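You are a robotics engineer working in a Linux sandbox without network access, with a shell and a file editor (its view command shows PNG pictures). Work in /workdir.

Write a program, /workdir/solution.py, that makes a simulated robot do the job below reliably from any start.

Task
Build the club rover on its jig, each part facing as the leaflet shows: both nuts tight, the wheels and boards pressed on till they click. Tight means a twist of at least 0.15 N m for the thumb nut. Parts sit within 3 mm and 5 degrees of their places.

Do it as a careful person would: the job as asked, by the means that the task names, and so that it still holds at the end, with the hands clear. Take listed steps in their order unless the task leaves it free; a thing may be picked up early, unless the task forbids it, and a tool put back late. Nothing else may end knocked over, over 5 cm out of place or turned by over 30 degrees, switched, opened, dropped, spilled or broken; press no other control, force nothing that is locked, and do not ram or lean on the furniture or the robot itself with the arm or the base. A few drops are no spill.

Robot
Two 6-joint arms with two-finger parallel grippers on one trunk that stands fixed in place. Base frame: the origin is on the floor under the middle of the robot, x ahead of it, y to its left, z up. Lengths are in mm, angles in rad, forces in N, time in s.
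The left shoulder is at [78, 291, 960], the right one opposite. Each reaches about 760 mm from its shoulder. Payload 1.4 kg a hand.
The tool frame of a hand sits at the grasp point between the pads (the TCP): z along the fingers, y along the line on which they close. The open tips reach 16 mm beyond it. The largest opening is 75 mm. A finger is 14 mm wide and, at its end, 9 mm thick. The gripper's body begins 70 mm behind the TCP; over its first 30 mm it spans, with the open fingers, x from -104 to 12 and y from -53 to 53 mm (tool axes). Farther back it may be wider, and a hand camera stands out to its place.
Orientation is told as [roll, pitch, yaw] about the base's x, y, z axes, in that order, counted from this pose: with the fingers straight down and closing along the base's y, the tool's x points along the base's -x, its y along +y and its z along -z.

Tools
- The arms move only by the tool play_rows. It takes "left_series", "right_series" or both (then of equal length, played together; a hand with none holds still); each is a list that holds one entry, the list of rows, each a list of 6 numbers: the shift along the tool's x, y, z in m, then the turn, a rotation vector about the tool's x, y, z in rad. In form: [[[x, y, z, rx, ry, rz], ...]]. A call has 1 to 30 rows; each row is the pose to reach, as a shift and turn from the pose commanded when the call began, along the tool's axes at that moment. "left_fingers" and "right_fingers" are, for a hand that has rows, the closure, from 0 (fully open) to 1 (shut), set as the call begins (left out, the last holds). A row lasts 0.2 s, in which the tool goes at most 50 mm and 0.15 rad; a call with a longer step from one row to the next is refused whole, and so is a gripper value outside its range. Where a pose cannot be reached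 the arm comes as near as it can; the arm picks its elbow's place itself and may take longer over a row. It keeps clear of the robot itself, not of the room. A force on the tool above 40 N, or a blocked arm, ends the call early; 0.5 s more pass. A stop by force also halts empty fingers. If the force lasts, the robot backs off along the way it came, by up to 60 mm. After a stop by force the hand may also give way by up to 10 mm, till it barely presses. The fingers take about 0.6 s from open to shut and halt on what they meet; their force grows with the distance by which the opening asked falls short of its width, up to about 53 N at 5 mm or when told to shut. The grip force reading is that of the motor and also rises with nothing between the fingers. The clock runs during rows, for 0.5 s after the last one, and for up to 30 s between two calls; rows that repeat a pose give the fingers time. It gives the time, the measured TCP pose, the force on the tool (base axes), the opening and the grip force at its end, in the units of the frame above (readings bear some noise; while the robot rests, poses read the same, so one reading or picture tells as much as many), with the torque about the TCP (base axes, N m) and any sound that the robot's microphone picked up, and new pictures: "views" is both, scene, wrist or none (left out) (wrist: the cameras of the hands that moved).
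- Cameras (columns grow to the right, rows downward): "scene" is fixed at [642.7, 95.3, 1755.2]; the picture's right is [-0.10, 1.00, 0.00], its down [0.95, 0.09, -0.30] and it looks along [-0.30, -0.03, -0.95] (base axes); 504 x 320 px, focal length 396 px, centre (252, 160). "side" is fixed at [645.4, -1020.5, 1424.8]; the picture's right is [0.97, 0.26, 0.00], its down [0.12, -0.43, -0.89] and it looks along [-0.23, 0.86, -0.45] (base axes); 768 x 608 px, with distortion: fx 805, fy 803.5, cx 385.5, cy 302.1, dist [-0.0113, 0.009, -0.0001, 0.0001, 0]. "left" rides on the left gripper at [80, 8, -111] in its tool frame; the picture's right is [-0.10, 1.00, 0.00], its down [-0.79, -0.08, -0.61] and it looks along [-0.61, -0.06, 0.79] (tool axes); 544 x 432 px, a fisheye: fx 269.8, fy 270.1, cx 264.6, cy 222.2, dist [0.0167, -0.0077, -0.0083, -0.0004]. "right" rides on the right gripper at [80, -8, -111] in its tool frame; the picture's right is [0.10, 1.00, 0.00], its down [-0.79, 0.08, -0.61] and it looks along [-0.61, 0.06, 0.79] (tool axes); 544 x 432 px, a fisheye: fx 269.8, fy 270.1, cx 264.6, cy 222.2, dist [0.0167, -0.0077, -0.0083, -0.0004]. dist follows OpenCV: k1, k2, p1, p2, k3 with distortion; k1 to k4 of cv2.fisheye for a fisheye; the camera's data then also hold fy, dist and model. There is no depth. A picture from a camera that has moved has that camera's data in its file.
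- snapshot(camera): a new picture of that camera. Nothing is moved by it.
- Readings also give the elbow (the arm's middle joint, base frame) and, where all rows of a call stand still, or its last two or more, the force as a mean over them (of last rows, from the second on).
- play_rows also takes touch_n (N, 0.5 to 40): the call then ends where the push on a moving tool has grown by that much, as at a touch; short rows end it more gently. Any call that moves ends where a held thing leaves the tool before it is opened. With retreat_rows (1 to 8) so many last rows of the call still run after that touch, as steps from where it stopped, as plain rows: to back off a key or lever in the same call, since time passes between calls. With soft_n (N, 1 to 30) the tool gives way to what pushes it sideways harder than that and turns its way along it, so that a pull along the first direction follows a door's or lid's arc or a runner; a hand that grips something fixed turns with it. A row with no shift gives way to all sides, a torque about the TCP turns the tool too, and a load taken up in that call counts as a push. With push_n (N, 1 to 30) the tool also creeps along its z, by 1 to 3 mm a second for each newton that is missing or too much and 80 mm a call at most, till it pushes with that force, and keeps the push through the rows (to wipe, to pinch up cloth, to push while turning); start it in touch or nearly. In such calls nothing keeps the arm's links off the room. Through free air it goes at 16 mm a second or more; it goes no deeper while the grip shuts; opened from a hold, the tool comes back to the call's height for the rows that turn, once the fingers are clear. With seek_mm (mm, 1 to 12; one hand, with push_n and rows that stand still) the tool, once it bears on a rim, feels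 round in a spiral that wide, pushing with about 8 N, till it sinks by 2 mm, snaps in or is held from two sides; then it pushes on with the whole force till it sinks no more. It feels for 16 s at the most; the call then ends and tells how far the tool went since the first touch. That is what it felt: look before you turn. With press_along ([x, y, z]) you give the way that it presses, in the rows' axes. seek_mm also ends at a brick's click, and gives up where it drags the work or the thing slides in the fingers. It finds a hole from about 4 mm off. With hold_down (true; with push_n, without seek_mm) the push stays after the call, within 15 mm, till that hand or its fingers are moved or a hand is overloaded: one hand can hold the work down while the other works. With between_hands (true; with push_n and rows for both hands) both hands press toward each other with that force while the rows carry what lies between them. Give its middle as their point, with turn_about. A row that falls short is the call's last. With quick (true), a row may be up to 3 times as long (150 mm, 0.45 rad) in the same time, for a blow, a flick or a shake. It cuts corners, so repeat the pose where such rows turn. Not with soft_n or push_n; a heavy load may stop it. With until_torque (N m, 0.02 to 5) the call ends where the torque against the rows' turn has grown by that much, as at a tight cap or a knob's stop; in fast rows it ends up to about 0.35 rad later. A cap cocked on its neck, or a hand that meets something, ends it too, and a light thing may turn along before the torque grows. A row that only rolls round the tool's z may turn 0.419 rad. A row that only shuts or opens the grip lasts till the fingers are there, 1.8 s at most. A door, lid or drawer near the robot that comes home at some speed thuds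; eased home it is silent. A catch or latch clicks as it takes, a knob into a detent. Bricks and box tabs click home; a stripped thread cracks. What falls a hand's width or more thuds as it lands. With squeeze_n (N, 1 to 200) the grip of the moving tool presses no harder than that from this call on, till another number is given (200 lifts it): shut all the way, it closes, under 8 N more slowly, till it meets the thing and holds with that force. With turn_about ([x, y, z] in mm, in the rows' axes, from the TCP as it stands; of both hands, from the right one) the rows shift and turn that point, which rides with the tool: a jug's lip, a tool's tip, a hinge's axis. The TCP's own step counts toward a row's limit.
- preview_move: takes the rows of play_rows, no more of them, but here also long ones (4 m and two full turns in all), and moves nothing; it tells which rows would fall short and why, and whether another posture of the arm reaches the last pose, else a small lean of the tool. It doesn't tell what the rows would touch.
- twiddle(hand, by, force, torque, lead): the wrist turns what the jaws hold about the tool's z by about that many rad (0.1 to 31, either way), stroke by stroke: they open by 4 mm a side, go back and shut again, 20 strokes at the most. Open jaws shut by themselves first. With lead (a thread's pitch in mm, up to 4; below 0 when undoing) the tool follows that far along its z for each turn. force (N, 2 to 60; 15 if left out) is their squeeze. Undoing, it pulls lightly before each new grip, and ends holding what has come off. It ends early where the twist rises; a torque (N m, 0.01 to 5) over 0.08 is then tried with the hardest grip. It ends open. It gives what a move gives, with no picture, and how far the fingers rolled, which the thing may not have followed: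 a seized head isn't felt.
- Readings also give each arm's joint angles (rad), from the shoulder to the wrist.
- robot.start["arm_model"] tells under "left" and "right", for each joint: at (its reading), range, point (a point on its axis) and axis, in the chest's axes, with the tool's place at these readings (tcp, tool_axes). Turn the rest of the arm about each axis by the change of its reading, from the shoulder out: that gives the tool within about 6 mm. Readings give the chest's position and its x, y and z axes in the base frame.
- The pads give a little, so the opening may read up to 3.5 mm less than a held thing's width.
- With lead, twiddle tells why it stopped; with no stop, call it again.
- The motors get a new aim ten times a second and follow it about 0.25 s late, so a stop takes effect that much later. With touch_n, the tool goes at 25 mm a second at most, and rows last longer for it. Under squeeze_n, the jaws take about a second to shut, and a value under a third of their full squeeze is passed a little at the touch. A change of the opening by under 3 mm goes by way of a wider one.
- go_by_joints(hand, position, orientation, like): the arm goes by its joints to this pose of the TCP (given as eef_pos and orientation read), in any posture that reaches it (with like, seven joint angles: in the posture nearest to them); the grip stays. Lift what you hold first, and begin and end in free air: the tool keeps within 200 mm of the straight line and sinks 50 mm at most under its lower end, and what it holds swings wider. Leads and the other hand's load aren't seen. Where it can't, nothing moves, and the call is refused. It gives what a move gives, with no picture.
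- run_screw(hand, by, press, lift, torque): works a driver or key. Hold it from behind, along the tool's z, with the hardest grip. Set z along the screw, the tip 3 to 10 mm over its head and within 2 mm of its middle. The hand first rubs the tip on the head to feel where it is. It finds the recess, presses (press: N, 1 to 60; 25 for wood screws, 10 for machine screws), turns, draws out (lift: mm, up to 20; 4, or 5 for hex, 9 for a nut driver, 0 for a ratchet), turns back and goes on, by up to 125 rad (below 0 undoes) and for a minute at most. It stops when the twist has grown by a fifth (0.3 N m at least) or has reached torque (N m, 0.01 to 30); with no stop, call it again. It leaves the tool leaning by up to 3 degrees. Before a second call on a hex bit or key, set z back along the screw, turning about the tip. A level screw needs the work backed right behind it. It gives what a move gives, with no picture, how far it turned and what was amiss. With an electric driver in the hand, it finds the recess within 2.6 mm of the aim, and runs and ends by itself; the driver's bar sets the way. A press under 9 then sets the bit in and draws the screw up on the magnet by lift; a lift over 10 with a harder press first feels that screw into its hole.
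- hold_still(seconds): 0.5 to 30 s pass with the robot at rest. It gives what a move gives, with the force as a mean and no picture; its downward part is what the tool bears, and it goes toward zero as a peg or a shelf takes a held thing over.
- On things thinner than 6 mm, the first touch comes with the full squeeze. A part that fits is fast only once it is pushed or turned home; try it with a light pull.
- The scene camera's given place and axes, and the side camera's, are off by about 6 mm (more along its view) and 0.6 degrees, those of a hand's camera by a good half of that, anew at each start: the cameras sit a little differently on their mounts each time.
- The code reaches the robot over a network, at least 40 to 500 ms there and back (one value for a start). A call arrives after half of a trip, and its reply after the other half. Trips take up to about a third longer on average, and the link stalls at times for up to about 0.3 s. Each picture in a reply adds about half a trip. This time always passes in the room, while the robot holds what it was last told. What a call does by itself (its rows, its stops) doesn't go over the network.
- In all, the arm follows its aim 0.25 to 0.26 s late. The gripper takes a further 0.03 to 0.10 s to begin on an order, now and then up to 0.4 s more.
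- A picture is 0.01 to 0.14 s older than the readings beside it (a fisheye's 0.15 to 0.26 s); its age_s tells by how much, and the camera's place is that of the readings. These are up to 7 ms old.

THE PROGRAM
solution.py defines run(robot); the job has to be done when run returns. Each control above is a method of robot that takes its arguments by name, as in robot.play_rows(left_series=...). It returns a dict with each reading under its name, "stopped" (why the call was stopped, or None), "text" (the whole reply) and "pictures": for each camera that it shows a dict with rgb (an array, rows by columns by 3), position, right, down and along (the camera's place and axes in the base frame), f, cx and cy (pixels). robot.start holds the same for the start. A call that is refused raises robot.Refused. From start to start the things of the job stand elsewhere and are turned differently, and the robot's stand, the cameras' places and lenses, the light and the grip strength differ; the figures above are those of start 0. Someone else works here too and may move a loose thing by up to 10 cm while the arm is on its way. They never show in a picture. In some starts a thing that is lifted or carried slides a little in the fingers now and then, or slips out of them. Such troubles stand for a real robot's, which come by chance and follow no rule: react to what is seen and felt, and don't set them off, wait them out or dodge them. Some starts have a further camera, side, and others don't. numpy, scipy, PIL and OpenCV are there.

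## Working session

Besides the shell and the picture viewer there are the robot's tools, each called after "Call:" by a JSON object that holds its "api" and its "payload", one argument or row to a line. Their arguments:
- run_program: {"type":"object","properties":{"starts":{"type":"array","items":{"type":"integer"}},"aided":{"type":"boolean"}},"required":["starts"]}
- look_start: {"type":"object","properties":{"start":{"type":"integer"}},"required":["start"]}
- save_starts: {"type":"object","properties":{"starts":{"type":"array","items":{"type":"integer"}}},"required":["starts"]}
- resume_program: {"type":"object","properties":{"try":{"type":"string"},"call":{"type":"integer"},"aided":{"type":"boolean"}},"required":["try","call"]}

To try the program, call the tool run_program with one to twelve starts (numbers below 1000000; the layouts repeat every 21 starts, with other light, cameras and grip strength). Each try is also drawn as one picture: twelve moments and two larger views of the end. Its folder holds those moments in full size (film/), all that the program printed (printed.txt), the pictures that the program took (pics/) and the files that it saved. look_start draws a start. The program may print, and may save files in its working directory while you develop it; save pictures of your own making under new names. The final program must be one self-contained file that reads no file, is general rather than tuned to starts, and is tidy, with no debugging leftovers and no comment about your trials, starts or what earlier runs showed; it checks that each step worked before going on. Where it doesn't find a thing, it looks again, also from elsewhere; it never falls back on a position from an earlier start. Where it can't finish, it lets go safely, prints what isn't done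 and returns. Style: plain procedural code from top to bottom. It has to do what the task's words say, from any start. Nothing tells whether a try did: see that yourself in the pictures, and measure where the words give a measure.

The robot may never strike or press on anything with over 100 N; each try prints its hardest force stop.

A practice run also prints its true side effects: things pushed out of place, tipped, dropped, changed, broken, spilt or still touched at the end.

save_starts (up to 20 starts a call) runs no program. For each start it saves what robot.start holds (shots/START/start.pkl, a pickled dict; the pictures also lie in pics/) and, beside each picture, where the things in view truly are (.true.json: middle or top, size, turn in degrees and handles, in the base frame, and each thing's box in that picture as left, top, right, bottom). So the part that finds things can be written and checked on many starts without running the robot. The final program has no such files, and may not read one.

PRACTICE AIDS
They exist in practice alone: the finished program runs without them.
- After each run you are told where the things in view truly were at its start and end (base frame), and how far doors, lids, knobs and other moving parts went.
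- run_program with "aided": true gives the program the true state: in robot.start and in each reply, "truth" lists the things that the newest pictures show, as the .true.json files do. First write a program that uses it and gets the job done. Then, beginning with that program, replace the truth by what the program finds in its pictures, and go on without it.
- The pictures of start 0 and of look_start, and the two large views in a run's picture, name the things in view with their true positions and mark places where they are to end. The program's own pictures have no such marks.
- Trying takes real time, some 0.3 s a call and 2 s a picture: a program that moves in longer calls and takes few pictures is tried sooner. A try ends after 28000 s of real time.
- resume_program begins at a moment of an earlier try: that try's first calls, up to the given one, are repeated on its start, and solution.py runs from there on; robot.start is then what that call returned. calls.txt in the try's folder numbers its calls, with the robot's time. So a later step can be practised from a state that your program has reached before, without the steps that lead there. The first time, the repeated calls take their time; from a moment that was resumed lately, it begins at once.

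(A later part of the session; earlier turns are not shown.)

View /workdir/v/a.png

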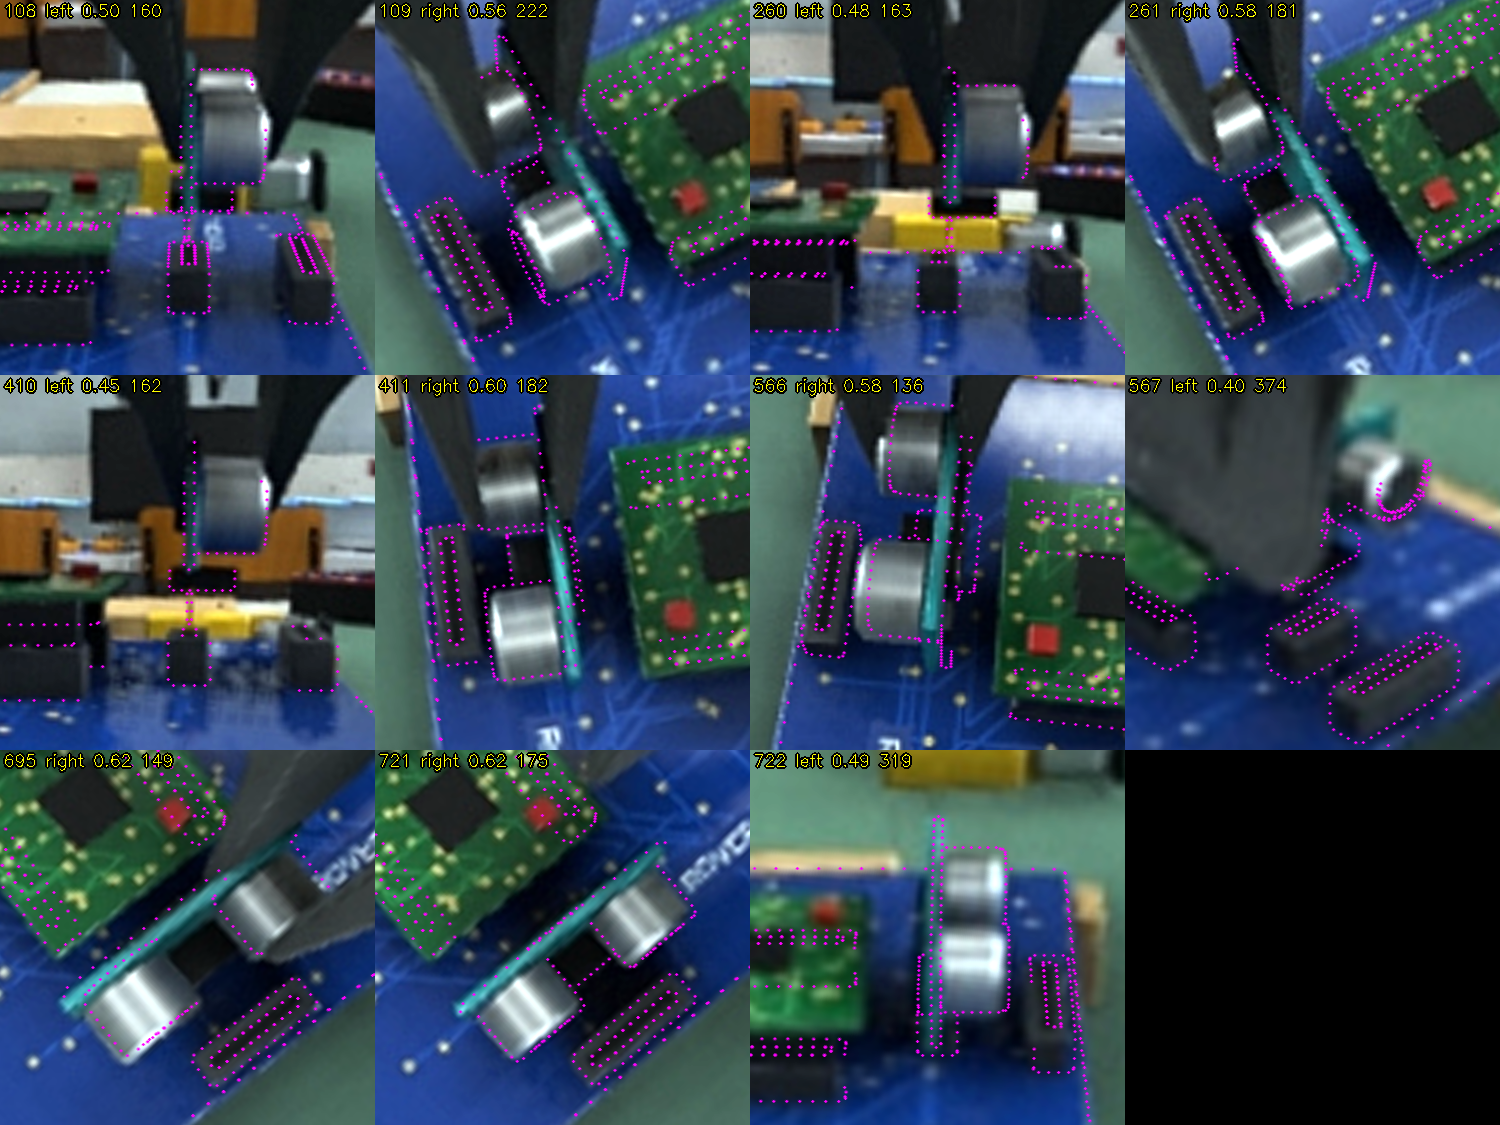

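```bash
cd /workdir/dev/src; wc -l *.py; cat k_handle.py
```

```text
   205 a_geom.py
   108 b_solid.py
    72 c_models.py
   188 c_parts.py
    72 d_track.py
   182 e_calib.py
    72 g_clear.py
   261 h_move.py
    87 i_find.py
   298 i_search.py
   229 j_plan.py
   352 k_handle.py
    69 l_turn.py
    85 m_main.py
  2280 total


# ---------------------------------------------------------------- picking up and laying down

def between_pads(grasp, tool):
    """The pose that a part takes in the hand: the pads set its side and two of its angles."""
    step = to_step(inverse(grasp) @ tool) * (1, 0, 1, 0, 1, 0)
    return inverse(grasp @ from_step(step))


def close_on(job, arm, part, move):
    """Brings the open fingers from their standoff round the part and shuts them. Gives the part's pose in the hand."""
    goal = part.pose @ move.grasp
    creep(job, arm, goal @ shift(0, 0, -14))
    hover(job, arm, goal, 1.1, 4)
    tool = inverse(part.pose) @ actual(job, arm)
    print(" close", rel(actual(job, arm), goal)[:3], end=" ")  #dbg
    stay(job, arm, 3 if move.true is None else 7, 0, squeeze_n=200 if move.true is None else 20)
    print("gap", arm.gap, move.width)  #dbg
    true = move.true or move
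    if not true.width - 5 < arm.gap < move.width + 2.5:
        raise Trouble(f"the {part.name} is not between the fingers")
    turned = np.clip((move.width - arm.gap) / max(move.width - true.width, 1), 0, 1)
    return between_pads(between(move.grasp, true.grasp, 11)[int(10 * turned)], tool)


def confirm_place(job, arm, part):
    """Looks whether the part still lies where the hand is about to reach for it, and how exactly."""
    view = hands_seen_from(job, look(job, arm))
    found = refit_lying(job, part, part.pose, [view] + part.views[:2])
    there = presence(job, part, found.pose, view)
    print(" refit", round(found.score, 2), there.round(2), rel(found.pose, part.pose), end="")  #dbg
    if there[0] < 0.2 and there[1] < 0.8 or there.prod() < 0.15:
        raise Trouble(f"the {part.name} is not where it was")
    part.pose = found.pose


def pick(job, part, move):
    arm = move.arm
    print("##", part.name, arm.hand, move.width, show(move.start @ move.grasp), "LOOSE" if move.true else show(move.goal @ move.grasp), round(move.cost, 1), "t", job.robot.last["time_s"])  #dbg
    part.pose = move.start
    travel_to(job, arm, part.pose @ move.grasp @ shift(0, 0, -STANDOFF), opening_for(move.width))
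    confirm_place(job, arm, part)
    arm.grip = close_on(job, arm, part, move)
    arm.held, arm.width, part.origin = part, (move.true or move).width, part.pose
    lose_sight_of(part)
    if way_to_go(job, part) is None:
        glide(job, arm, shift(0, 0, 25) @ commanded(job, arm), 12)


def pull(job, part):
    """Draws a part along the floor under the tips of the shut fingers."""
    arm, tool, step, spot = plan_pull(job, part)
    print("## pull", part.name, arm.hand, show(tool), step.round(), "t", job.robot.last["time_s"])  #dbg
    before = part.pose
    travel_to(job, arm, shift(0, 0, 20) @ tool, 0)
    confirm_place(job, arm, part)
    tool = shift(carry(part.pose @ inverse(before), spot) - spot) @ tool
    hover(job, arm, shift(0, 0, 6) @ tool, 2, 4)
    offsets = np.r_[np.linspace(4 * UP, -2 * UP, 6), np.linspace(0, step, int(norm(step) / 5))[1:] - 2 * UP]
    q = joints_for(job, arm, np.array([shift(offset) @ tool for offset in offsets]))
    pushes = np.minimum(np.arange(len(q)) / 2, 2.5)
    play(job, arm, q + arm.lead + [force_offset(job, arm, row, spot + offset, -push * UP) for row, offset, push in zip(q, offsets, pushes)])
    print(" pulled", rel(actual(job, arm), shift(step) @ tool)[:3], wrench(job, arm)[:3].round())  #dbg
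    part.pose = shift(step) @ part.pose
    lose_sight_of(part)
    creep(job, arm, shift(step + 25 * UP) @ tool, 6)


def check_grip(job, arm, views, askew=False):
    if arm.gap < arm.width - 6:
        raise Trouble(f"the {arm.held.name} has slipped out")
    found = refit_widely(job, arm.held, arm.held.pose, views, 4, 0.2) if askew else refit_held(job, arm, views)
    grip = inverse(actual(job, arm)) @ found.pose
    print(" grip", round(found.score, 2), found.count, rel(grip, arm.grip))  #dbg
    if found.score * found.count > 8:
        arm.grip, arm.held.pose = grip, found.pose


def hand_over(job, giver, move):
    """Holds the part out for the other hand, which takes it with the grasp of `move`."""
    part, taker = giver.held, move.arm
    park(job, taker)
    travel_to(job, giver, move.start @ inverse(giver.grip))
    check_grip(job, giver, [look(job, giver)])
    travel_to(job, taker, part.pose @ move.grasp @ shift(0, 0, -STANDOFF - 15), opening_for(move.width))
    for back in (STANDOFF, 24):
        creep(job, taker, part.pose @ move.grasp @ shift(0, 0, -back))
        found = refit_widely(job, part, part.pose, [hands_seen_from(job, look(job, taker))], 5, 0.04)
        print(" offered", round(found.score, 2), found.count, rel(found.pose, part.pose))  #dbg
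        if found.score < 0.25:
            raise Trouble(f"the {taker.hand} hand does not see the {part.name} in the other")
        giver.grip, part.pose = inverse(actual(job, giver)) @ found.pose, found.pose
    taker.grip = close_on(job, taker, part, move)
    taker.held, taker.width = part, move.width
    release(job, giver, 8)
    park(job, giver)
    check_grip(job, taker, [look(job, taker)])


def relax(job, arm):
    """Takes the load off the hand where it stands."""
    play(job, arm, np.linspace(aimed(arm), arm.q + arm.lead, 4)[1:])


def release(job, arm, most=26):
    """Opens the fingers, as far as there is room, and draws them back."""
    part, arm.held = arm.held, None
    tool, heights = actual(job, arm), height_map(job, [part])[0]
    room = [clearance(heights, tool, pad_points(arm.gap + more)) for more in range(0, most + 2, 2)]
    more = max(8, 2 * np.argmin(np.r_[room, -99] > min(room[0], 1) - 0.5) - 4)
    stay(job, arm, 3, min(75, arm.gap + more))
    for back in (12, STANDOFF):
        with suppress(Trouble):
            creep(job, arm, tool @ shift(0, 0, -back))
    return part


def lay_down(job, arm, pose):
    travel_to(job, arm, shift(0, 0, 20) @ pose @ inverse(arm.grip))
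    check_grip(job, arm, [look(job, arm)])
    for height in (7, -0.5):
        creep(job, arm, shift(0, 0, height) @ pose @ inverse(arm.grip))
    arm.held.pose = pose
    lose_sight_of(release(job, arm, 16))


def put_aside(job, arm):
    """Lays the held part down on the mat as the grip allows, if possible so that it can go straight on to its place from there."""
    part, maps = arm.held, height_map(job, [arm.held])
    held = Record(poses=inverse(arm.grip)[None], widths=np.array([arm.gap + 1]).round(), costs=np.zeros(1))
    stops = [(part.origin, 9)] * (way_to_go(job, Record(**{**vars(part), "pose": part.origin})) is None) + list(set_downs(job, part, maps))
    options = [(risk + cost[0] + lift, poses[0]) for pose, risk in stops for lift in (0, 3)
               for cost, poses in [grasp_costs(job, arm, held, shift(0, 0, lift) @ pose @ part.kind.turns, maps)] if np.isfinite(cost[0])]
    grasps = some_grasps(grasps_for(part.kind), thinned(grasps_for(part.kind).costs, 500))
    to_go = next(for_both_arms(job, seat_costs, part, grasps, maps))

    def whole_cost(option):
        takes = next(for_both_arms(job, grasp_costs, grasps, option[1] @ part.kind.turns[::3], maps))
        return option[0] + min((takes + to_go).min(), 10 - 8 * np.isfinite(takes).mean())
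    lay_down(job, arm, min(sorted(options, key=lambda option: option[0])[:30], key=whole_cost, default=(0, part.origin))[1])


def watch(job, arm, part):
    """The other hand's view of a part from the side while this hand works there, or None."""
    other, tool = job.arms[OTHER[arm.hand]], actual(job, arm)
    target = carry(part.pose, part.kind.middle)
    q, sights, fars = viewpoints(job, other, target, (180, 220, 260, 310, 370))
    free = np.flatnonzero(arms_apart(job, other, q, arm.q) > 48)
    q, sights, fars = q[free], sights[free], fars[free]
    own = unit(target - (tool @ mount_pose(arm))[:3, 3])
    scene = [(PALM, tool), (model(finger_solids(arm.gap), 20), tool)] + known_parts(job, part)
    spots = carry(part.pose, part.kind.shape.corners[::len(part.kind.shape.corners) // 7]) * 0.9 + 0.1 * target
    hidden = np.mean([cast(scene, shift(spot), -sights)[0] < 500 for spot in spots], 0)
    cost = fars / 150 - 1.5 * norm(np.cross(sights, own)) + 0.15 * norm(q - other.q) + 2 * hidden + np.maximum(sights[:, 2] + 0.5, 0) * 2
    for index in np.argsort(cost)[:6]:
        if route(job, other, q[index]) is not None:
            print(" watch", fars[index], round(hidden[index], 1), sights[index].round(1), end="")  #dbg
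            return look_from(job, other, q[index])
    return None


# ---------------------------------------------------------------- putting in

FEELING_SPOTS = np.array([(0, 0)] + [(radius * np.cos(angle), radius * np.sin(angle)) for radius, angles in (
    (1.3, np.arange(5) * 2.51), (2.3, np.arange(7) * 1.8)) for angle in angles])


def way_left(job, arm, seat):
    """How far the held part still is from its seat, along its way in."""
    return (job.chassis @ seat - arm.held.pose)[:3, 3] @ arm.held.way


def on_way(job, arm, seat, left):
    """The tool's pose when the held part is still `left` mm from its seat, which is given in the chassis' frame."""
    return shift(-arm.held.way * left) @ job.chassis @ seat @ inverse(arm.grip)


def press(job, arm, tools, forces):
    """Plays tool poses while the soft joints press the held part on with these forces."""
    part = arm.held
    q = joints_for(job, arm, np.array(tools))
    give = [force_offset(job, arm, q[-1], carry(part.pose, part.plug), force) for force in np.eye(3)]
    return play(job, arm, q + arm.lead + np.array(forces) @ give)


def is_in(job, arm, seat):
    return clicked(job) or way_left(job, arm, seat) < arm.held.stroke - arm.held.drop - (4 if arm.held.kind is WHEEL else 2.6)


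def corner_first(job, arm, seat):
    """Dips one corner of the held part into its bay, slides it into the bay's corner and levels it there."""
    part, maps = arm.held, height_map(job, [arm.held])
    at_rim, options = on_way(job, arm, seat, part.stroke - part.drop), []
    for toward in np.array([(x, y, 0) for x in SIDES for y in SIDES[part.kind is MOTOR:]]):
        low = (at_rim @ arm.grip)[:3, 3] + (toward - UP) * part.foot
        slant = np.array([0, 0, 0, -0.065 * toward[1], 0.13 * toward[0], 0])
        deepest = shift(low - 3 * UP) @ from_step(slant) @ shift(-low) @ at_rim
        room = np.minimum([clearance(maps[1], deepest, pad_points(arm.gap)), clearance(maps[1], deepest, body_points(arm.gap)) - 4,
                           solve(job, arm, shift(7 * UP + 4 * toward) @ deepest)[1] * 60], 3)
        options.append((norm(low - at_rim[:3, 3]) / 30 - room.min() - 0.2 * room.sum(), toward, low, slant))
    _, toward, low, slant = min(options, key=lambda option: option[0])

    def tool(offset, share=1.0):
        return shift(low + offset) @ from_step(share * slant) @ shift(-low) @ at_rim
    start, end = -toward * (2.5, 3.5, 0), 4 * toward
    hover(job, arm, tool(start + 4 * UP), (1.2, 1.8, 2), 3, arm.grip)
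    print("  hover", toward[:2], rel(part.pose, tool(start + 4 * UP) @ arm.grip)[:3], end="")  #dbg
    offsets = np.r_[np.linspace(start + 4 * UP, start - 3 * UP, 6)[1:], np.linspace(start, end, 7)[1:] - 3 * UP]
    tools = [tool(offset) for offset in offsets] + [tool(end - (4 - share) * UP, share) for share in np.linspace(1, 0, 7)[1:]]
    press(job, arm, tools, np.outer([0, 0, 0, 0.8, 1.6] + [2] * 12, -UP))
    print(" level", rel(part.pose, job.chassis @ seat)[:3], end="")  #dbg
    there = (part.pose - at_rim @ arm.grip)[:3, 3] * (1, 1, 0) - 0.5 * toward
    press(job, arm, [tool(offset - 5.5 * UP, 0) for offset in np.linspace(end, there, 4)[1:]], [-2 * UP] * 3)
    print(" end", rel(part.pose, job.chassis @ seat), is_in(job, arm, seat))  #dbg
    return is_in(job, arm, seat)


def feel_in(job, arm, seat):
    """Sets the held part on the rim of its place and feels about, pressing lightly, until it slips in."""
    part = arm.held
    rim, level = part.stroke - part.drop, part.way == 0
    hover(job, arm, on_way(job, arm, seat, rim + 3), np.where(level, 0.7, 1.5), 4, arm.grip @ shift(part.plug))
    print("  hover", rel(part.pose, job.chassis @ seat), end="")  #dbg
    press(job, arm, [on_way(job, arm, seat, rim + left) for left in (2, 1, 0, -1, -2, -3, -3)], np.outer((0, 0, 0, 0, 0.5, 1, 1.6), part.way))
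    lead, drag = np.zeros(3), 2.0
    for spot in FEELING_SPOTS @ np.eye(3)[level] + carry(job.chassis @ seat, part.plug):
        print(" ", rel(part.pose, job.chassis @ seat)[:3], end="")  #dbg
        if is_in(job, arm, seat):
            break
        way = unit((spot - carry(part.pose, part.plug)) * level)
        leads = np.linspace(lead, spot - carry(job.chassis @ seat, part.plug) + drag * way, 5)[1:]
        press(job, arm, [shift(step) @ on_way(job, arm, seat, rim - 3) for step in leads], [1.3 * part.way] * 4)
        lead, drag = leads[-1], np.clip(drag + 0.7 * (spot - carry(part.pose, part.plug)) @ way, 0.5, 5)
    print(" ", is_in(job, arm, seat))  #dbg
    return is_in(job, arm, seat)


def push_home(job, arm, seat):
    """Presses the held part home; a part that should click is pressed harder until it does. Tells whether it is home."""
    part = arm.held
    for force in (2, 3.5, 5.5, 8, 11) if part.clicks else (2.0,):
        if clicked(job):
            break
        aside = (part.pose - job.chassis @ seat)[:3, 3] * (part.way == 0)
        goal = shift(0.7 * aside) @ on_way(job, arm, seat, -part.drop if part.clicks else 0)
        press(job, arm, [goal] * 3, np.outer((0.7, 0.85, 1), force * part.way))
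        print("  push", force, rel(part.pose, job.chassis @ seat), wrench(job, arm)[:3].round(1), job.heard)  #dbg
    return clicked(job) or not part.clicks


def clicked(job):
    """Whether the last thing heard since the part came to its place was a click rather than a coming off."""
    sounds = [sound for sound in job.heard if sound in ("snap", "click", "pop")]
    return bool(sounds) and sounds[-1] != "pop"


def measure(job, arm, watched):
    """Looks at the held part and the chassis with both hands' cameras."""
    views = [look(job, arm)] + ([hands_seen_from(job, look(job, job.arms[OTHER[arm.hand]]))] if watched else [])
    refit_chassis(job, views)
    if arm.held is not None:
        check_grip(job, arm, views)
    return views


def off_home(job, part):
    """How far a part is from its place along its way in and across it, and by how many degrees it is turned."""
    homes = job.chassis @ part.home @ part.kind.turns
    angle = apart(homes, part.pose)[1].min()
    if part.kind.round_about is not None:
        angle = np.degrees(np.arccos(min(homes[0, :3, part.kind.round_about] @ part.pose[:3, part.kind.round_about], 1)))
    left = (homes[0] - part.pose)[:3, 3]
    return left @ part.way, norm(left * (part.way == 0)), angle


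def way_to_go(job, part):
    """For a nut on its stud, a wheel on its shaft or a board in its socket, the way that is left. Else None."""
    along, across, angle = off_home(job, part)
    engaged = (part.clicks or part.kind is NUT) and -3 < along < part.stroke - 1.5 and across < 2.5 and angle < 8
    return along if engaged else None


def put_in(job, arm, goal):
    """Brings the held part into its place, lets go and looks where it has come to rest."""
    part, seat, views = arm.held, inverse(job.chassis) @ goal, []
    job.heard = []
    if way_to_go(job, part) is None:
        travel_to(job, arm, on_way(job, arm, seat, part.stroke - part.drop + 8))
        views = [look(job, arm)]
        check_grip(job, arm, views)
        views += [view for view in [watch(job, arm, part)] if view]
        refit_chassis(job, views)
        check_grip(job, arm, views)
        for attempt in range(5):
            if attempt:
                creep(job, arm, on_way(job, arm, seat, part.stroke - part.drop + 7))
                measure(job, arm, len(views) > 1)
            if (corner_first if part.foot else feel_in)(job, arm, seat):
                if push_home(job, arm, seat):
                    break
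                relax(job, arm)
                measure(job, arm, len(views) > 1)
                if (way_to_go(job, part) or 9) < 3.5:
                    break
        else:
            creep(job, arm, on_way(job, arm, seat, part.stroke - part.drop + 9))
            raise Trouble(f"the {part.name} does not go in")
    else:
        push_home(job, arm, seat)
    relax(job, arm)
    release(job, arm)
    part.pose = job.chassis @ shift(-part.way * 5 * (part.kind is NUT)) @ pose_of(seat[:3, :3], part.home[:3, 3])
    if part.kind is CLAMP:
        homes = job.chassis @ part.home @ part.kind.turns
        part.pose = homes[apart(homes, part.pose)[1].argmin()]
    part.fast = clicked(job)
    check_place(job, part, measure(job, arm, len(views) > 1))


def check_place(job, part, views):
    """Finds a part at or near its place and notes whether it is done."""
    found = refit(job, part, part.pose, views)
    part.pose = found.pose
    lose_sight_of(part)
    along, across, angle = off_home(job, part)
    print(" END", round(found.score, 2), np.round([along, across, angle], 1), "chassis", rel(job.chassis @ shift(0, 0, DECK), shift(0, 0, DECK))[[0, 1, 5]], job.heard)  #dbg
    part.plain = found.score > 0.3 and way_to_go(job, part) is not None
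    held_fast = part.fast or not (part.clicks or part.kind is NUT)
    part.done = held_fast and found.score > 0.25 and abs(along) < 2 and across < 2.6 and angle < 4.5
    if part.clicks and part.fast and not part.done:  #dbg
        print("CLICKED BUT NOT SEEN HOME")  #dbg
        part.done = True  #dbg


def move_part(job, part):
    """Takes a part to its place, or to where it can be grasped better."""
    move = plan_move(job, part)
    if move is None:
        return pull(job, part)
    pick(job, part, move)
    if move.taker is not None:
        print("## over to", move.taker.width, show(move.taker.start @ move.taker.grasp), show(move.taker.goal @ move.taker.grasp))  #dbg
        hand_over(job, move.arm, move.taker)
        move = move.taker
    if move.true is not None:
        check_grip(job, move.arm, [look(job, move.arm)], askew=True)
        put_aside(job, move.arm)
    elif move.final:
        put_in(job, move.arm, move.goal)
    else:
        lay_down(job, move.arm, move.goal)
```

```bash
cd /workdir/dev/src; cat m_main.py c_parts.py
```

```text
# ---------------------------------------------------------------- the job

TRIES = 5


def draw_back(job, arm):
    """Takes a hand a little way back and up from whatever it is near."""
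    regain_aim(job, arm)
    tool = actual(job, arm)
    if clearance(height_map(job, [arm.held])[2], tool, hand_points(arm)) < 15:
        back = -arm.held.way * 14 if arm.held is not None and way_to_go(job, arm.held) is not None else -tool[:3, 2] * 20
        for step in (back, back + 15 * UP):
            with suppress(Trouble):
                creep(job, arm, shift(step) @ tool, 5)


def recover(job):
    """Gets both hands empty and clear after something went wrong."""
    for arm in sorted(job.arms.values(), key=lambda arm: arm.held is not None):
        with suppress(Trouble):
            if arm.held is not None and arm.gap < arm.width - 6:
                part, arm.held = arm.held, None
                lose_sight_of(part)
                part.pose, part.spot[2] = None, MAT + 10
            elif arm.held is not None and way_to_go(job, arm.held) is not None:
                relax(job, arm)
                release(job, arm)
            elif arm.held is None:
                stay(job, arm, 2, min(75, max(arm.gap + 6, 20)))
            draw_back(job, arm)
            if arm.held is not None:
                put_aside(job, arm)
        if arm.held is not None:
            with suppress(Trouble):
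                release(job, arm)


def build_in(job, part):
    """Works on a part until it is in its place."""
    for _ in range(TRIES):
        try:
            locate(job, part)
            if part.kind is NUT and way_to_go(job, part) is not None:
                tighten(job, part)
            else:
                move_part(job, part)
        except Trouble as trouble:
            print(f"{trouble}; trying again")
            part.tries += 1
            recover(job)
            lose_sight_of(part)
        if part.done:
            return
    raise Trouble(f"the {part.name} could not be built in")


def look_round(job):
    """Learns how the arms stand and where the parts lie."""
    for arm in job.arms.values():
        park(job, arm)
    views = survey(job, bench_points())
    for arm in job.arms.values():
        calibrate_mount(arm, [view for view in views if view.hand == arm.hand])
    find_parts(job, views)
    for part in job.parts:
        if part.pose is None:
            locate(job, part)


def run(robot):
    job = start_job(robot)
    try:
        look_round(job)
        for part in job.parts:
            build_in(job, part)
    except Trouble as trouble:
        print(f"Giving up: {trouble}.")
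        recover(job)
    for arm in job.arms.values():
        with suppress(Trouble):
            park(job, arm)
    missing = [part.name for part in job.parts if not part.done]
    print("Not done: " + ", ".join(missing) + "." if missing else "The rover is built.")


# ---------------------------------------------------------------- the parts, each in the axes that it has when built in

def battery_solids():
    solids = [box("black", 31.8, 57.6, (-10, -2))] + frame("black", (-15.9, 15.9), (-28.8, 28.8), (-2, 5.3), 1.5)
    for side in SIDES:
        solids += [rod("cell", 1, (side * 7.4, 1.5), (-side * 24.9, 14.4), (side * 12.8, 14.4)),
                   rod("copper", 1, (side * 7.4, 1.5), (side * 12.8, 14.4), (side * 24.9, 14.4))]
    return solids


def bevelled(paint, width, height, bevel, y):
    x, z = width / 2, height / 2
    ring = [(x, z - bevel), (x - bevel, z), (bevel - x, z), (-x, z - bevel)]
    ring += [(-a, -b) for a, b in ring]
    return loft(paint, *[[(a, at, b) for a, b in ring] for at in y])


def motor_solids():
    return [bevelled("yellow", 18.8, 21.8, 1, (-3.7, 32)), box("yellow", 8.6, (-15, -3.7), 21.6),
            bevelled("steel", 15, 18.8, 3.4, (-27, -3.7)), bevelled("black", 16.3, 18.7, 1, (-31.2, -27)),
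            rod("white", 0, (SHAFT_Y, 0), (9.4, 7.5), (15, 7.5), sides=12),
            rod("white", 0, (SHAFT_Y, 0), (15, 4.7), (22.8, 4.7), sides=12)]


def clamp_solids():
    return [box("red", 108, 22, 8)] + [rod("hole", 2, (side * 27.1, 0), (-4.02, 6.3), (4.02, 6.3), sides=12) for side in SIDES]


def nut_solids():
    return [rod("brass", 2, (0, 0), (-2, 22.7), (6.4, 22.7), (7, 21.5), sides=24), rod("brass", 2, (0, 0), (-7, 13), (-2, 13)),
            rod("bore", 2, (0, 0), (-7.02, 5.5), (7.02, 5.5), sides=10)]


def wheel_solids():
    return [rod("black", 0, (0, 0), (-8, 52), (-6, 56), (6, 56), (8, 52), sides=32),
            rod("orange", 0, (0, 0), (0, 41.7), (8.02, 41.7), sides=24), rod("hub", 0, (0, 0), (-8.02, 41.4), (0, 41.4), sides=24)]


def controller_solids():
    solids = [box("green", 43.9, 52, (-1.6, 0)), box("steel", 12.7, (10, 25.5), (0, 9)),
              box("black", 12.9, about(-6.1, 12.9), (0, 1.5)), box("red", about(12, 4.6), about(-18.2, 4.6), (0, 2.8))]
    for side in SIDES:
        x = side * CONTROLLER_SOCKET[0]
        solids += [box("black", about(x, 6.8), 42.5, (-8.6, -1.6)), box("gold", about(x, 0.8), 39, (-14.7, -8.6))]
    return solids


def line_sensor_solids():
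    return [box("maroon", 75.8, 28.7, (-1.6, 0)), box("black", 75.6, (-14, -2.9), (-24.6, -1.6)),
            box("black", 24.2, about(10.7, 6.5), (-8.6, -1.6)), box("gold", 19, about(10.7, 0.8), (-14.7, -8.6))
            ] + [box("trimmer", about(14 * place, 4.7), about(-7.6, 4.7), (0, 2.9)) for place in range(-2, 3)]


def sonar_solids():
    solids = [box("teal", 45.1, 1.6, 21), box("black", 13.6, (-8, 3.5), (-14.6, -10.5)), box("gold", 8.8, 0.8, (-20.8, -14.6)),
              box("black", 26, (0.8, 1.1), 7)]
    for side in SIDES:
        solids += [rod("steel", 1, (side * 13.1, 0), (-12.5, 14.6), (-11.6, 15.8), (-0.8, 15.8)),
                   rod("mesh", 1, (side * 13.1, 0), (-12.52, 12.2), (-12, 12.2))]
    return solids


# The room that a finger takes, in steps: z from and to, back edge, thickness.
FINGER_STEPS = ((5.5, 16, -7, 9), (-13, 5.5, -31, 10), (-30, -13, -52, 17), (-44, -30, -62, 22))


def body_blocks(gap):
    """The room that the fingers' bases, the gripper's body, the wrist and the camera take: x, half width and z of each block."""
    return (((-97, 8), gap / 2 + 24, (-70, -44)), ((-104, 12), max(54, gap / 2 + 24), (-100, -70)), ((-95, 5), 50, (-200, -100)),
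            ((66, 90), 17, (-136, -104)), ((92, 104), 17, (-136, -121)), ((12, 66), 12, (-130, -112)))


def pad_points(gap, outside=True):
    """Points on the bulk of both fingers, or on their inner faces alone, in the tool's frame."""
    points = []
    for start, end, back, thick in FINGER_STEPS:
        for z in np.arange(end, start, -6.2 if end > 0 else -9):
            for x in np.linspace(back, 7, int((7 - back) / (4.6 - min(z, 0) / 8)) + 1):
                points += [(x, side * (gap / 2 + y * thick), z) for side in SIDES for y in ((0, 0.5, 1) if outside else (0,))]
    return np.array(points)


def body_points(gap):
    """Points on the gripper's body, its camera and the wrist, in the tool's frame."""
    points = []
    for x, y, z in body_blocks(gap):
        counts = [int((b - a) / 22) + 2 for a, b in (x, (-y, y), z)]
        grid = np.stack(np.meshgrid(*[np.linspace(0, 1, count) for count in counts]), -1).reshape(-1, 3)
        grid = grid[((grid == 0) | (grid == 1)).any(1)]
        points.append(grid * (x[1] - x[0], 2 * y, z[1] - z[0]) + (x[0], -y, z[0]))
    return np.concatenate(points)


def distance_to_gripper(points, gap):
    """Lower bound of each point's distance from a gripper whose fingers open a little from this gap."""
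    blocks = [(x, (0, y), z) for x, y, z in body_blocks(gap + 8)]
    blocks += [((back, 7), (gap / 2, gap / 2 + thick + 4), (start, end)) for start, end, back, thick in FINGER_STEPS]
    x, y, z = points[..., 0], np.abs(points[..., 1]), points[..., 2]
    return np.min([np.max([np.abs(at - np.mean(span)) - np.ptp(span) / 2 for at, span in zip((x, y, z), block)], 0) for block in blocks], 0)


def grasps_of(shape, pinches):
    """Tool poses in a part's frame, their widths and costs. A pinch is an axis, a width, a cost and spots to hold."""
    poses, widths, costs = [], [], []
    for axis, width, cost, spots in pinches:
        skin = np.r_[pad_points(width + 4.2, False), pad_points(width + 11, False)]
        for rank, spot in enumerate(spots):
            for way in SIDES:
                start = pose_of(np.roll(np.diag([1.0, way, way]), axis - 1, 0), spot)
                for depth in (4, 8, 12):
                    tools = start @ turn(1, np.radians(np.arange(0, 360, 5))) @ shift(0, 0, -depth)
                    tools = tools[distance_to(shape, carry(tools, skin)).min(1) > 1.8]
                    tools = tools[distance_to(shape, carry(tools, body_points(width)[::3])).min(1) > 6]
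                    poses += list(tools)
                    widths += [width] * len(tools)
                    costs += [cost + 0.5 * rank / len(spots) + (depth / 12) ** 2 * 0.5] * len(tools)
    return Record(poses=np.array(poses), widths=np.array(widths), costs=np.array(costs))


def resting_poses(shape, turns):
    """The ways in which a part can lie on a level floor through the origin, each with the angle that tips it over."""
    volumes = np.array([ConvexHull(solid.corners).volume for solid in shape.solids])
    weight_at = volumes @ shape.middles / volumes.sum()
    rests = []
    for plane in np.unique(ConvexHull(shape.corners).equations.round(5), axis=0):
        axes = Rotation.align_vectors([(0, 0, -1)], [plane[:3]])[0].as_matrix()
        height = -(plane[:3] @ weight_at + plane[3])
        pose = pose_of(axes, (0, 0, height)) @ shift(-weight_at)
        corners = carry(pose, shape.corners)
        margin = -ConvexHull(corners[corners[:, 2] < 0.1, :2], qhull_options="QJ").equations[:, 2].max()
        rests.append(Record(pose=pose, tipping=np.degrees(np.arctan2(margin, height))))
    kept = []
    for rest in sorted(rests, key=lambda rest: -rest.tipping):
        if rest.tipping > 1 and all(((other.pose @ turns)[:, 2, :3] @ rest.pose[2, :3]).max() < 0.985 for other in kept):
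            kept.append(rest)
    return kept


def new_kind(name, solids, telling, pinches, turns=(EYE,), round_about=None):
    """`turns` leave the part as it is; a round part may turn freely about one axis."""
    shape = model(solids, 1.5)
    if round_about is not None:
        turns = turn(round_about, np.radians(np.arange(0, 360, 15)))
    return Record(name=name, shape=shape, turns=np.array(turns), round_about=round_about, pinches=pinches, grasps=None,
                  telling=telling.split(), looks=None,
                  rests=resting_poses(shape, np.array(turns)),
                  middle=(shape.corners.min(0) + shape.corners.max(0)) / 2, radius=np.ptp(shape.corners, axis=0).max() / 2)


SHAFT_Y = 20.3
HALF_TURNS = [turn(axis, np.pi) for axis in range(3)]
BATTERY = new_kind("battery holder", battery_solids(), "cell copper",
                   [(0, 32, 0, [(0, y, z) for y in (0, -12, -20, -26) for z in (1, 3)]), (1, 57.5, 0, [(0, 0, 1)])], (EYE, HALF_TURNS[2]))
MOTOR = new_kind("motor", motor_solids(), "yellow",
                 [(0, 18.8, 0, [(0, y, z) for y in (0, -13, -20, -25, -29) for z in (1.5, -2)]), (2, 22.2, 0, [(0, 4, 0)])])
CLAMP = new_kind("clamp", clamp_solids(), "red", [(1, 22, 0, [(x, 0, 0) for x in (0, 12, -12, 44, -44)])], [EYE] + HALF_TURNS)
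NUT = new_kind("thumb nut", nut_solids(), "brass", [(1, 22.7, 0, [(0, 0, 3), (0, 0, 5)])], round_about=2)
WHEEL = new_kind("wheel", wheel_solids(), "black orange", [(1, 56, 0, [(0, 0, 0), (3, 0, 0)]), (0, 16, 2.5, [(0, 0, 24)])], round_about=0)
CONTROLLER = new_kind("controller", controller_solids(), "green", [(0, 43.9, 0, [(0, 0, -1), (0, -8, -1)]), (1, 52, 0, [(0, 0, -1)])])
LINE_SENSOR = new_kind("line sensor", line_sensor_solids(), "maroon",
                       [(1, 28.7, 0, [(x, 0, -2) for x in (0, 14, -14, 28, -28)]),
                        (2, 27.5, 0.5, [(x, -8.5, -10.85) for x in (7, -7, 21, -21, 34, -34)])])
SONAR = new_kind("sonar", sonar_solids(), "teal",
                 [(0, 45.1, 0, [(0, -1, 2), (0, -1, 6)]), (1, 13.4, 0, [(x, -5.8, z) for x in (15, -15) for z in (2, 5)]),
                  (2, 21, 0, [(x, -1, 0) for x in (17, -17, 20, -20)]), (2, 15.8, 0.3, [(x, y, 0) for x in (14, -14) for y in (-9, -11)])])


def new_parts():
    """The parts in the leaflet's order, each with its place, the way that it goes in and how far."""
    def part(kind, home, stroke, drop, way=(0, 0, -1), side=0, plug=(0, 0, 0), foot=None):
        return Record(kind=kind, name={-1: "left ", 0: "", 1: "right "}[side] + kind.name, home=home, stroke=stroke, drop=drop,
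                      way=np.array(way, float), side=side, plug=np.array(plug, float), foot=foot,
                      clicks=kind in (WHEEL, CONTROLLER, LINE_SENSOR, SONAR), pose=None, spot=None, views=[], plain=False,
                      done=False, fast=False, tries=0)
    axle, board = DECK + 11.2, SOCKET_TOP + 8.6
    parts = [part(BATTERY, shift(*BATTERY_BAY, DECK + 10), 5.5, 2, foot=(16, 29, 10))]
    parts += [part(MOTOR, shift(side * MOTOR_BAY[0], MOTOR_BAY[1], axle) @ turn(1, np.pi * (side < 0)), 5.5, 2, side=side,
                   foot=(9.4, 32.3, 11.2)) for side in SIDES]
    parts += [part(CLAMP, shift(0, STUD[1], DECK + 26.4), 18, 7)]
    parts += [part(NUT, shift(side * STUD[0], STUD[1], DECK + 37.4), 10, 4, side=side) for side in SIDES]
    parts += [part(WHEEL, shift(side * 69.0, MOTOR_BAY[1] + SHAFT_Y, axle) @ turn(2, np.pi * (side < 0)), 8, 0, (-side, 0, 0), side)
              for side in SIDES]
    parts += [part(CONTROLLER, shift(0, CONTROLLER_SOCKET[1], board), 6, 2, plug=(0, 0, -14)),
              part(LINE_SENSOR, shift(0, LINE_SOCKET[1] - 10.7, board), 6, 2, plug=(0, 10.7, -14)),
              part(SONAR, shift(*SONAR_SOCKET, SOCKET_TOP + 14.6), 6, 0, plug=(0, 0, -20.8))]
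    return parts
```

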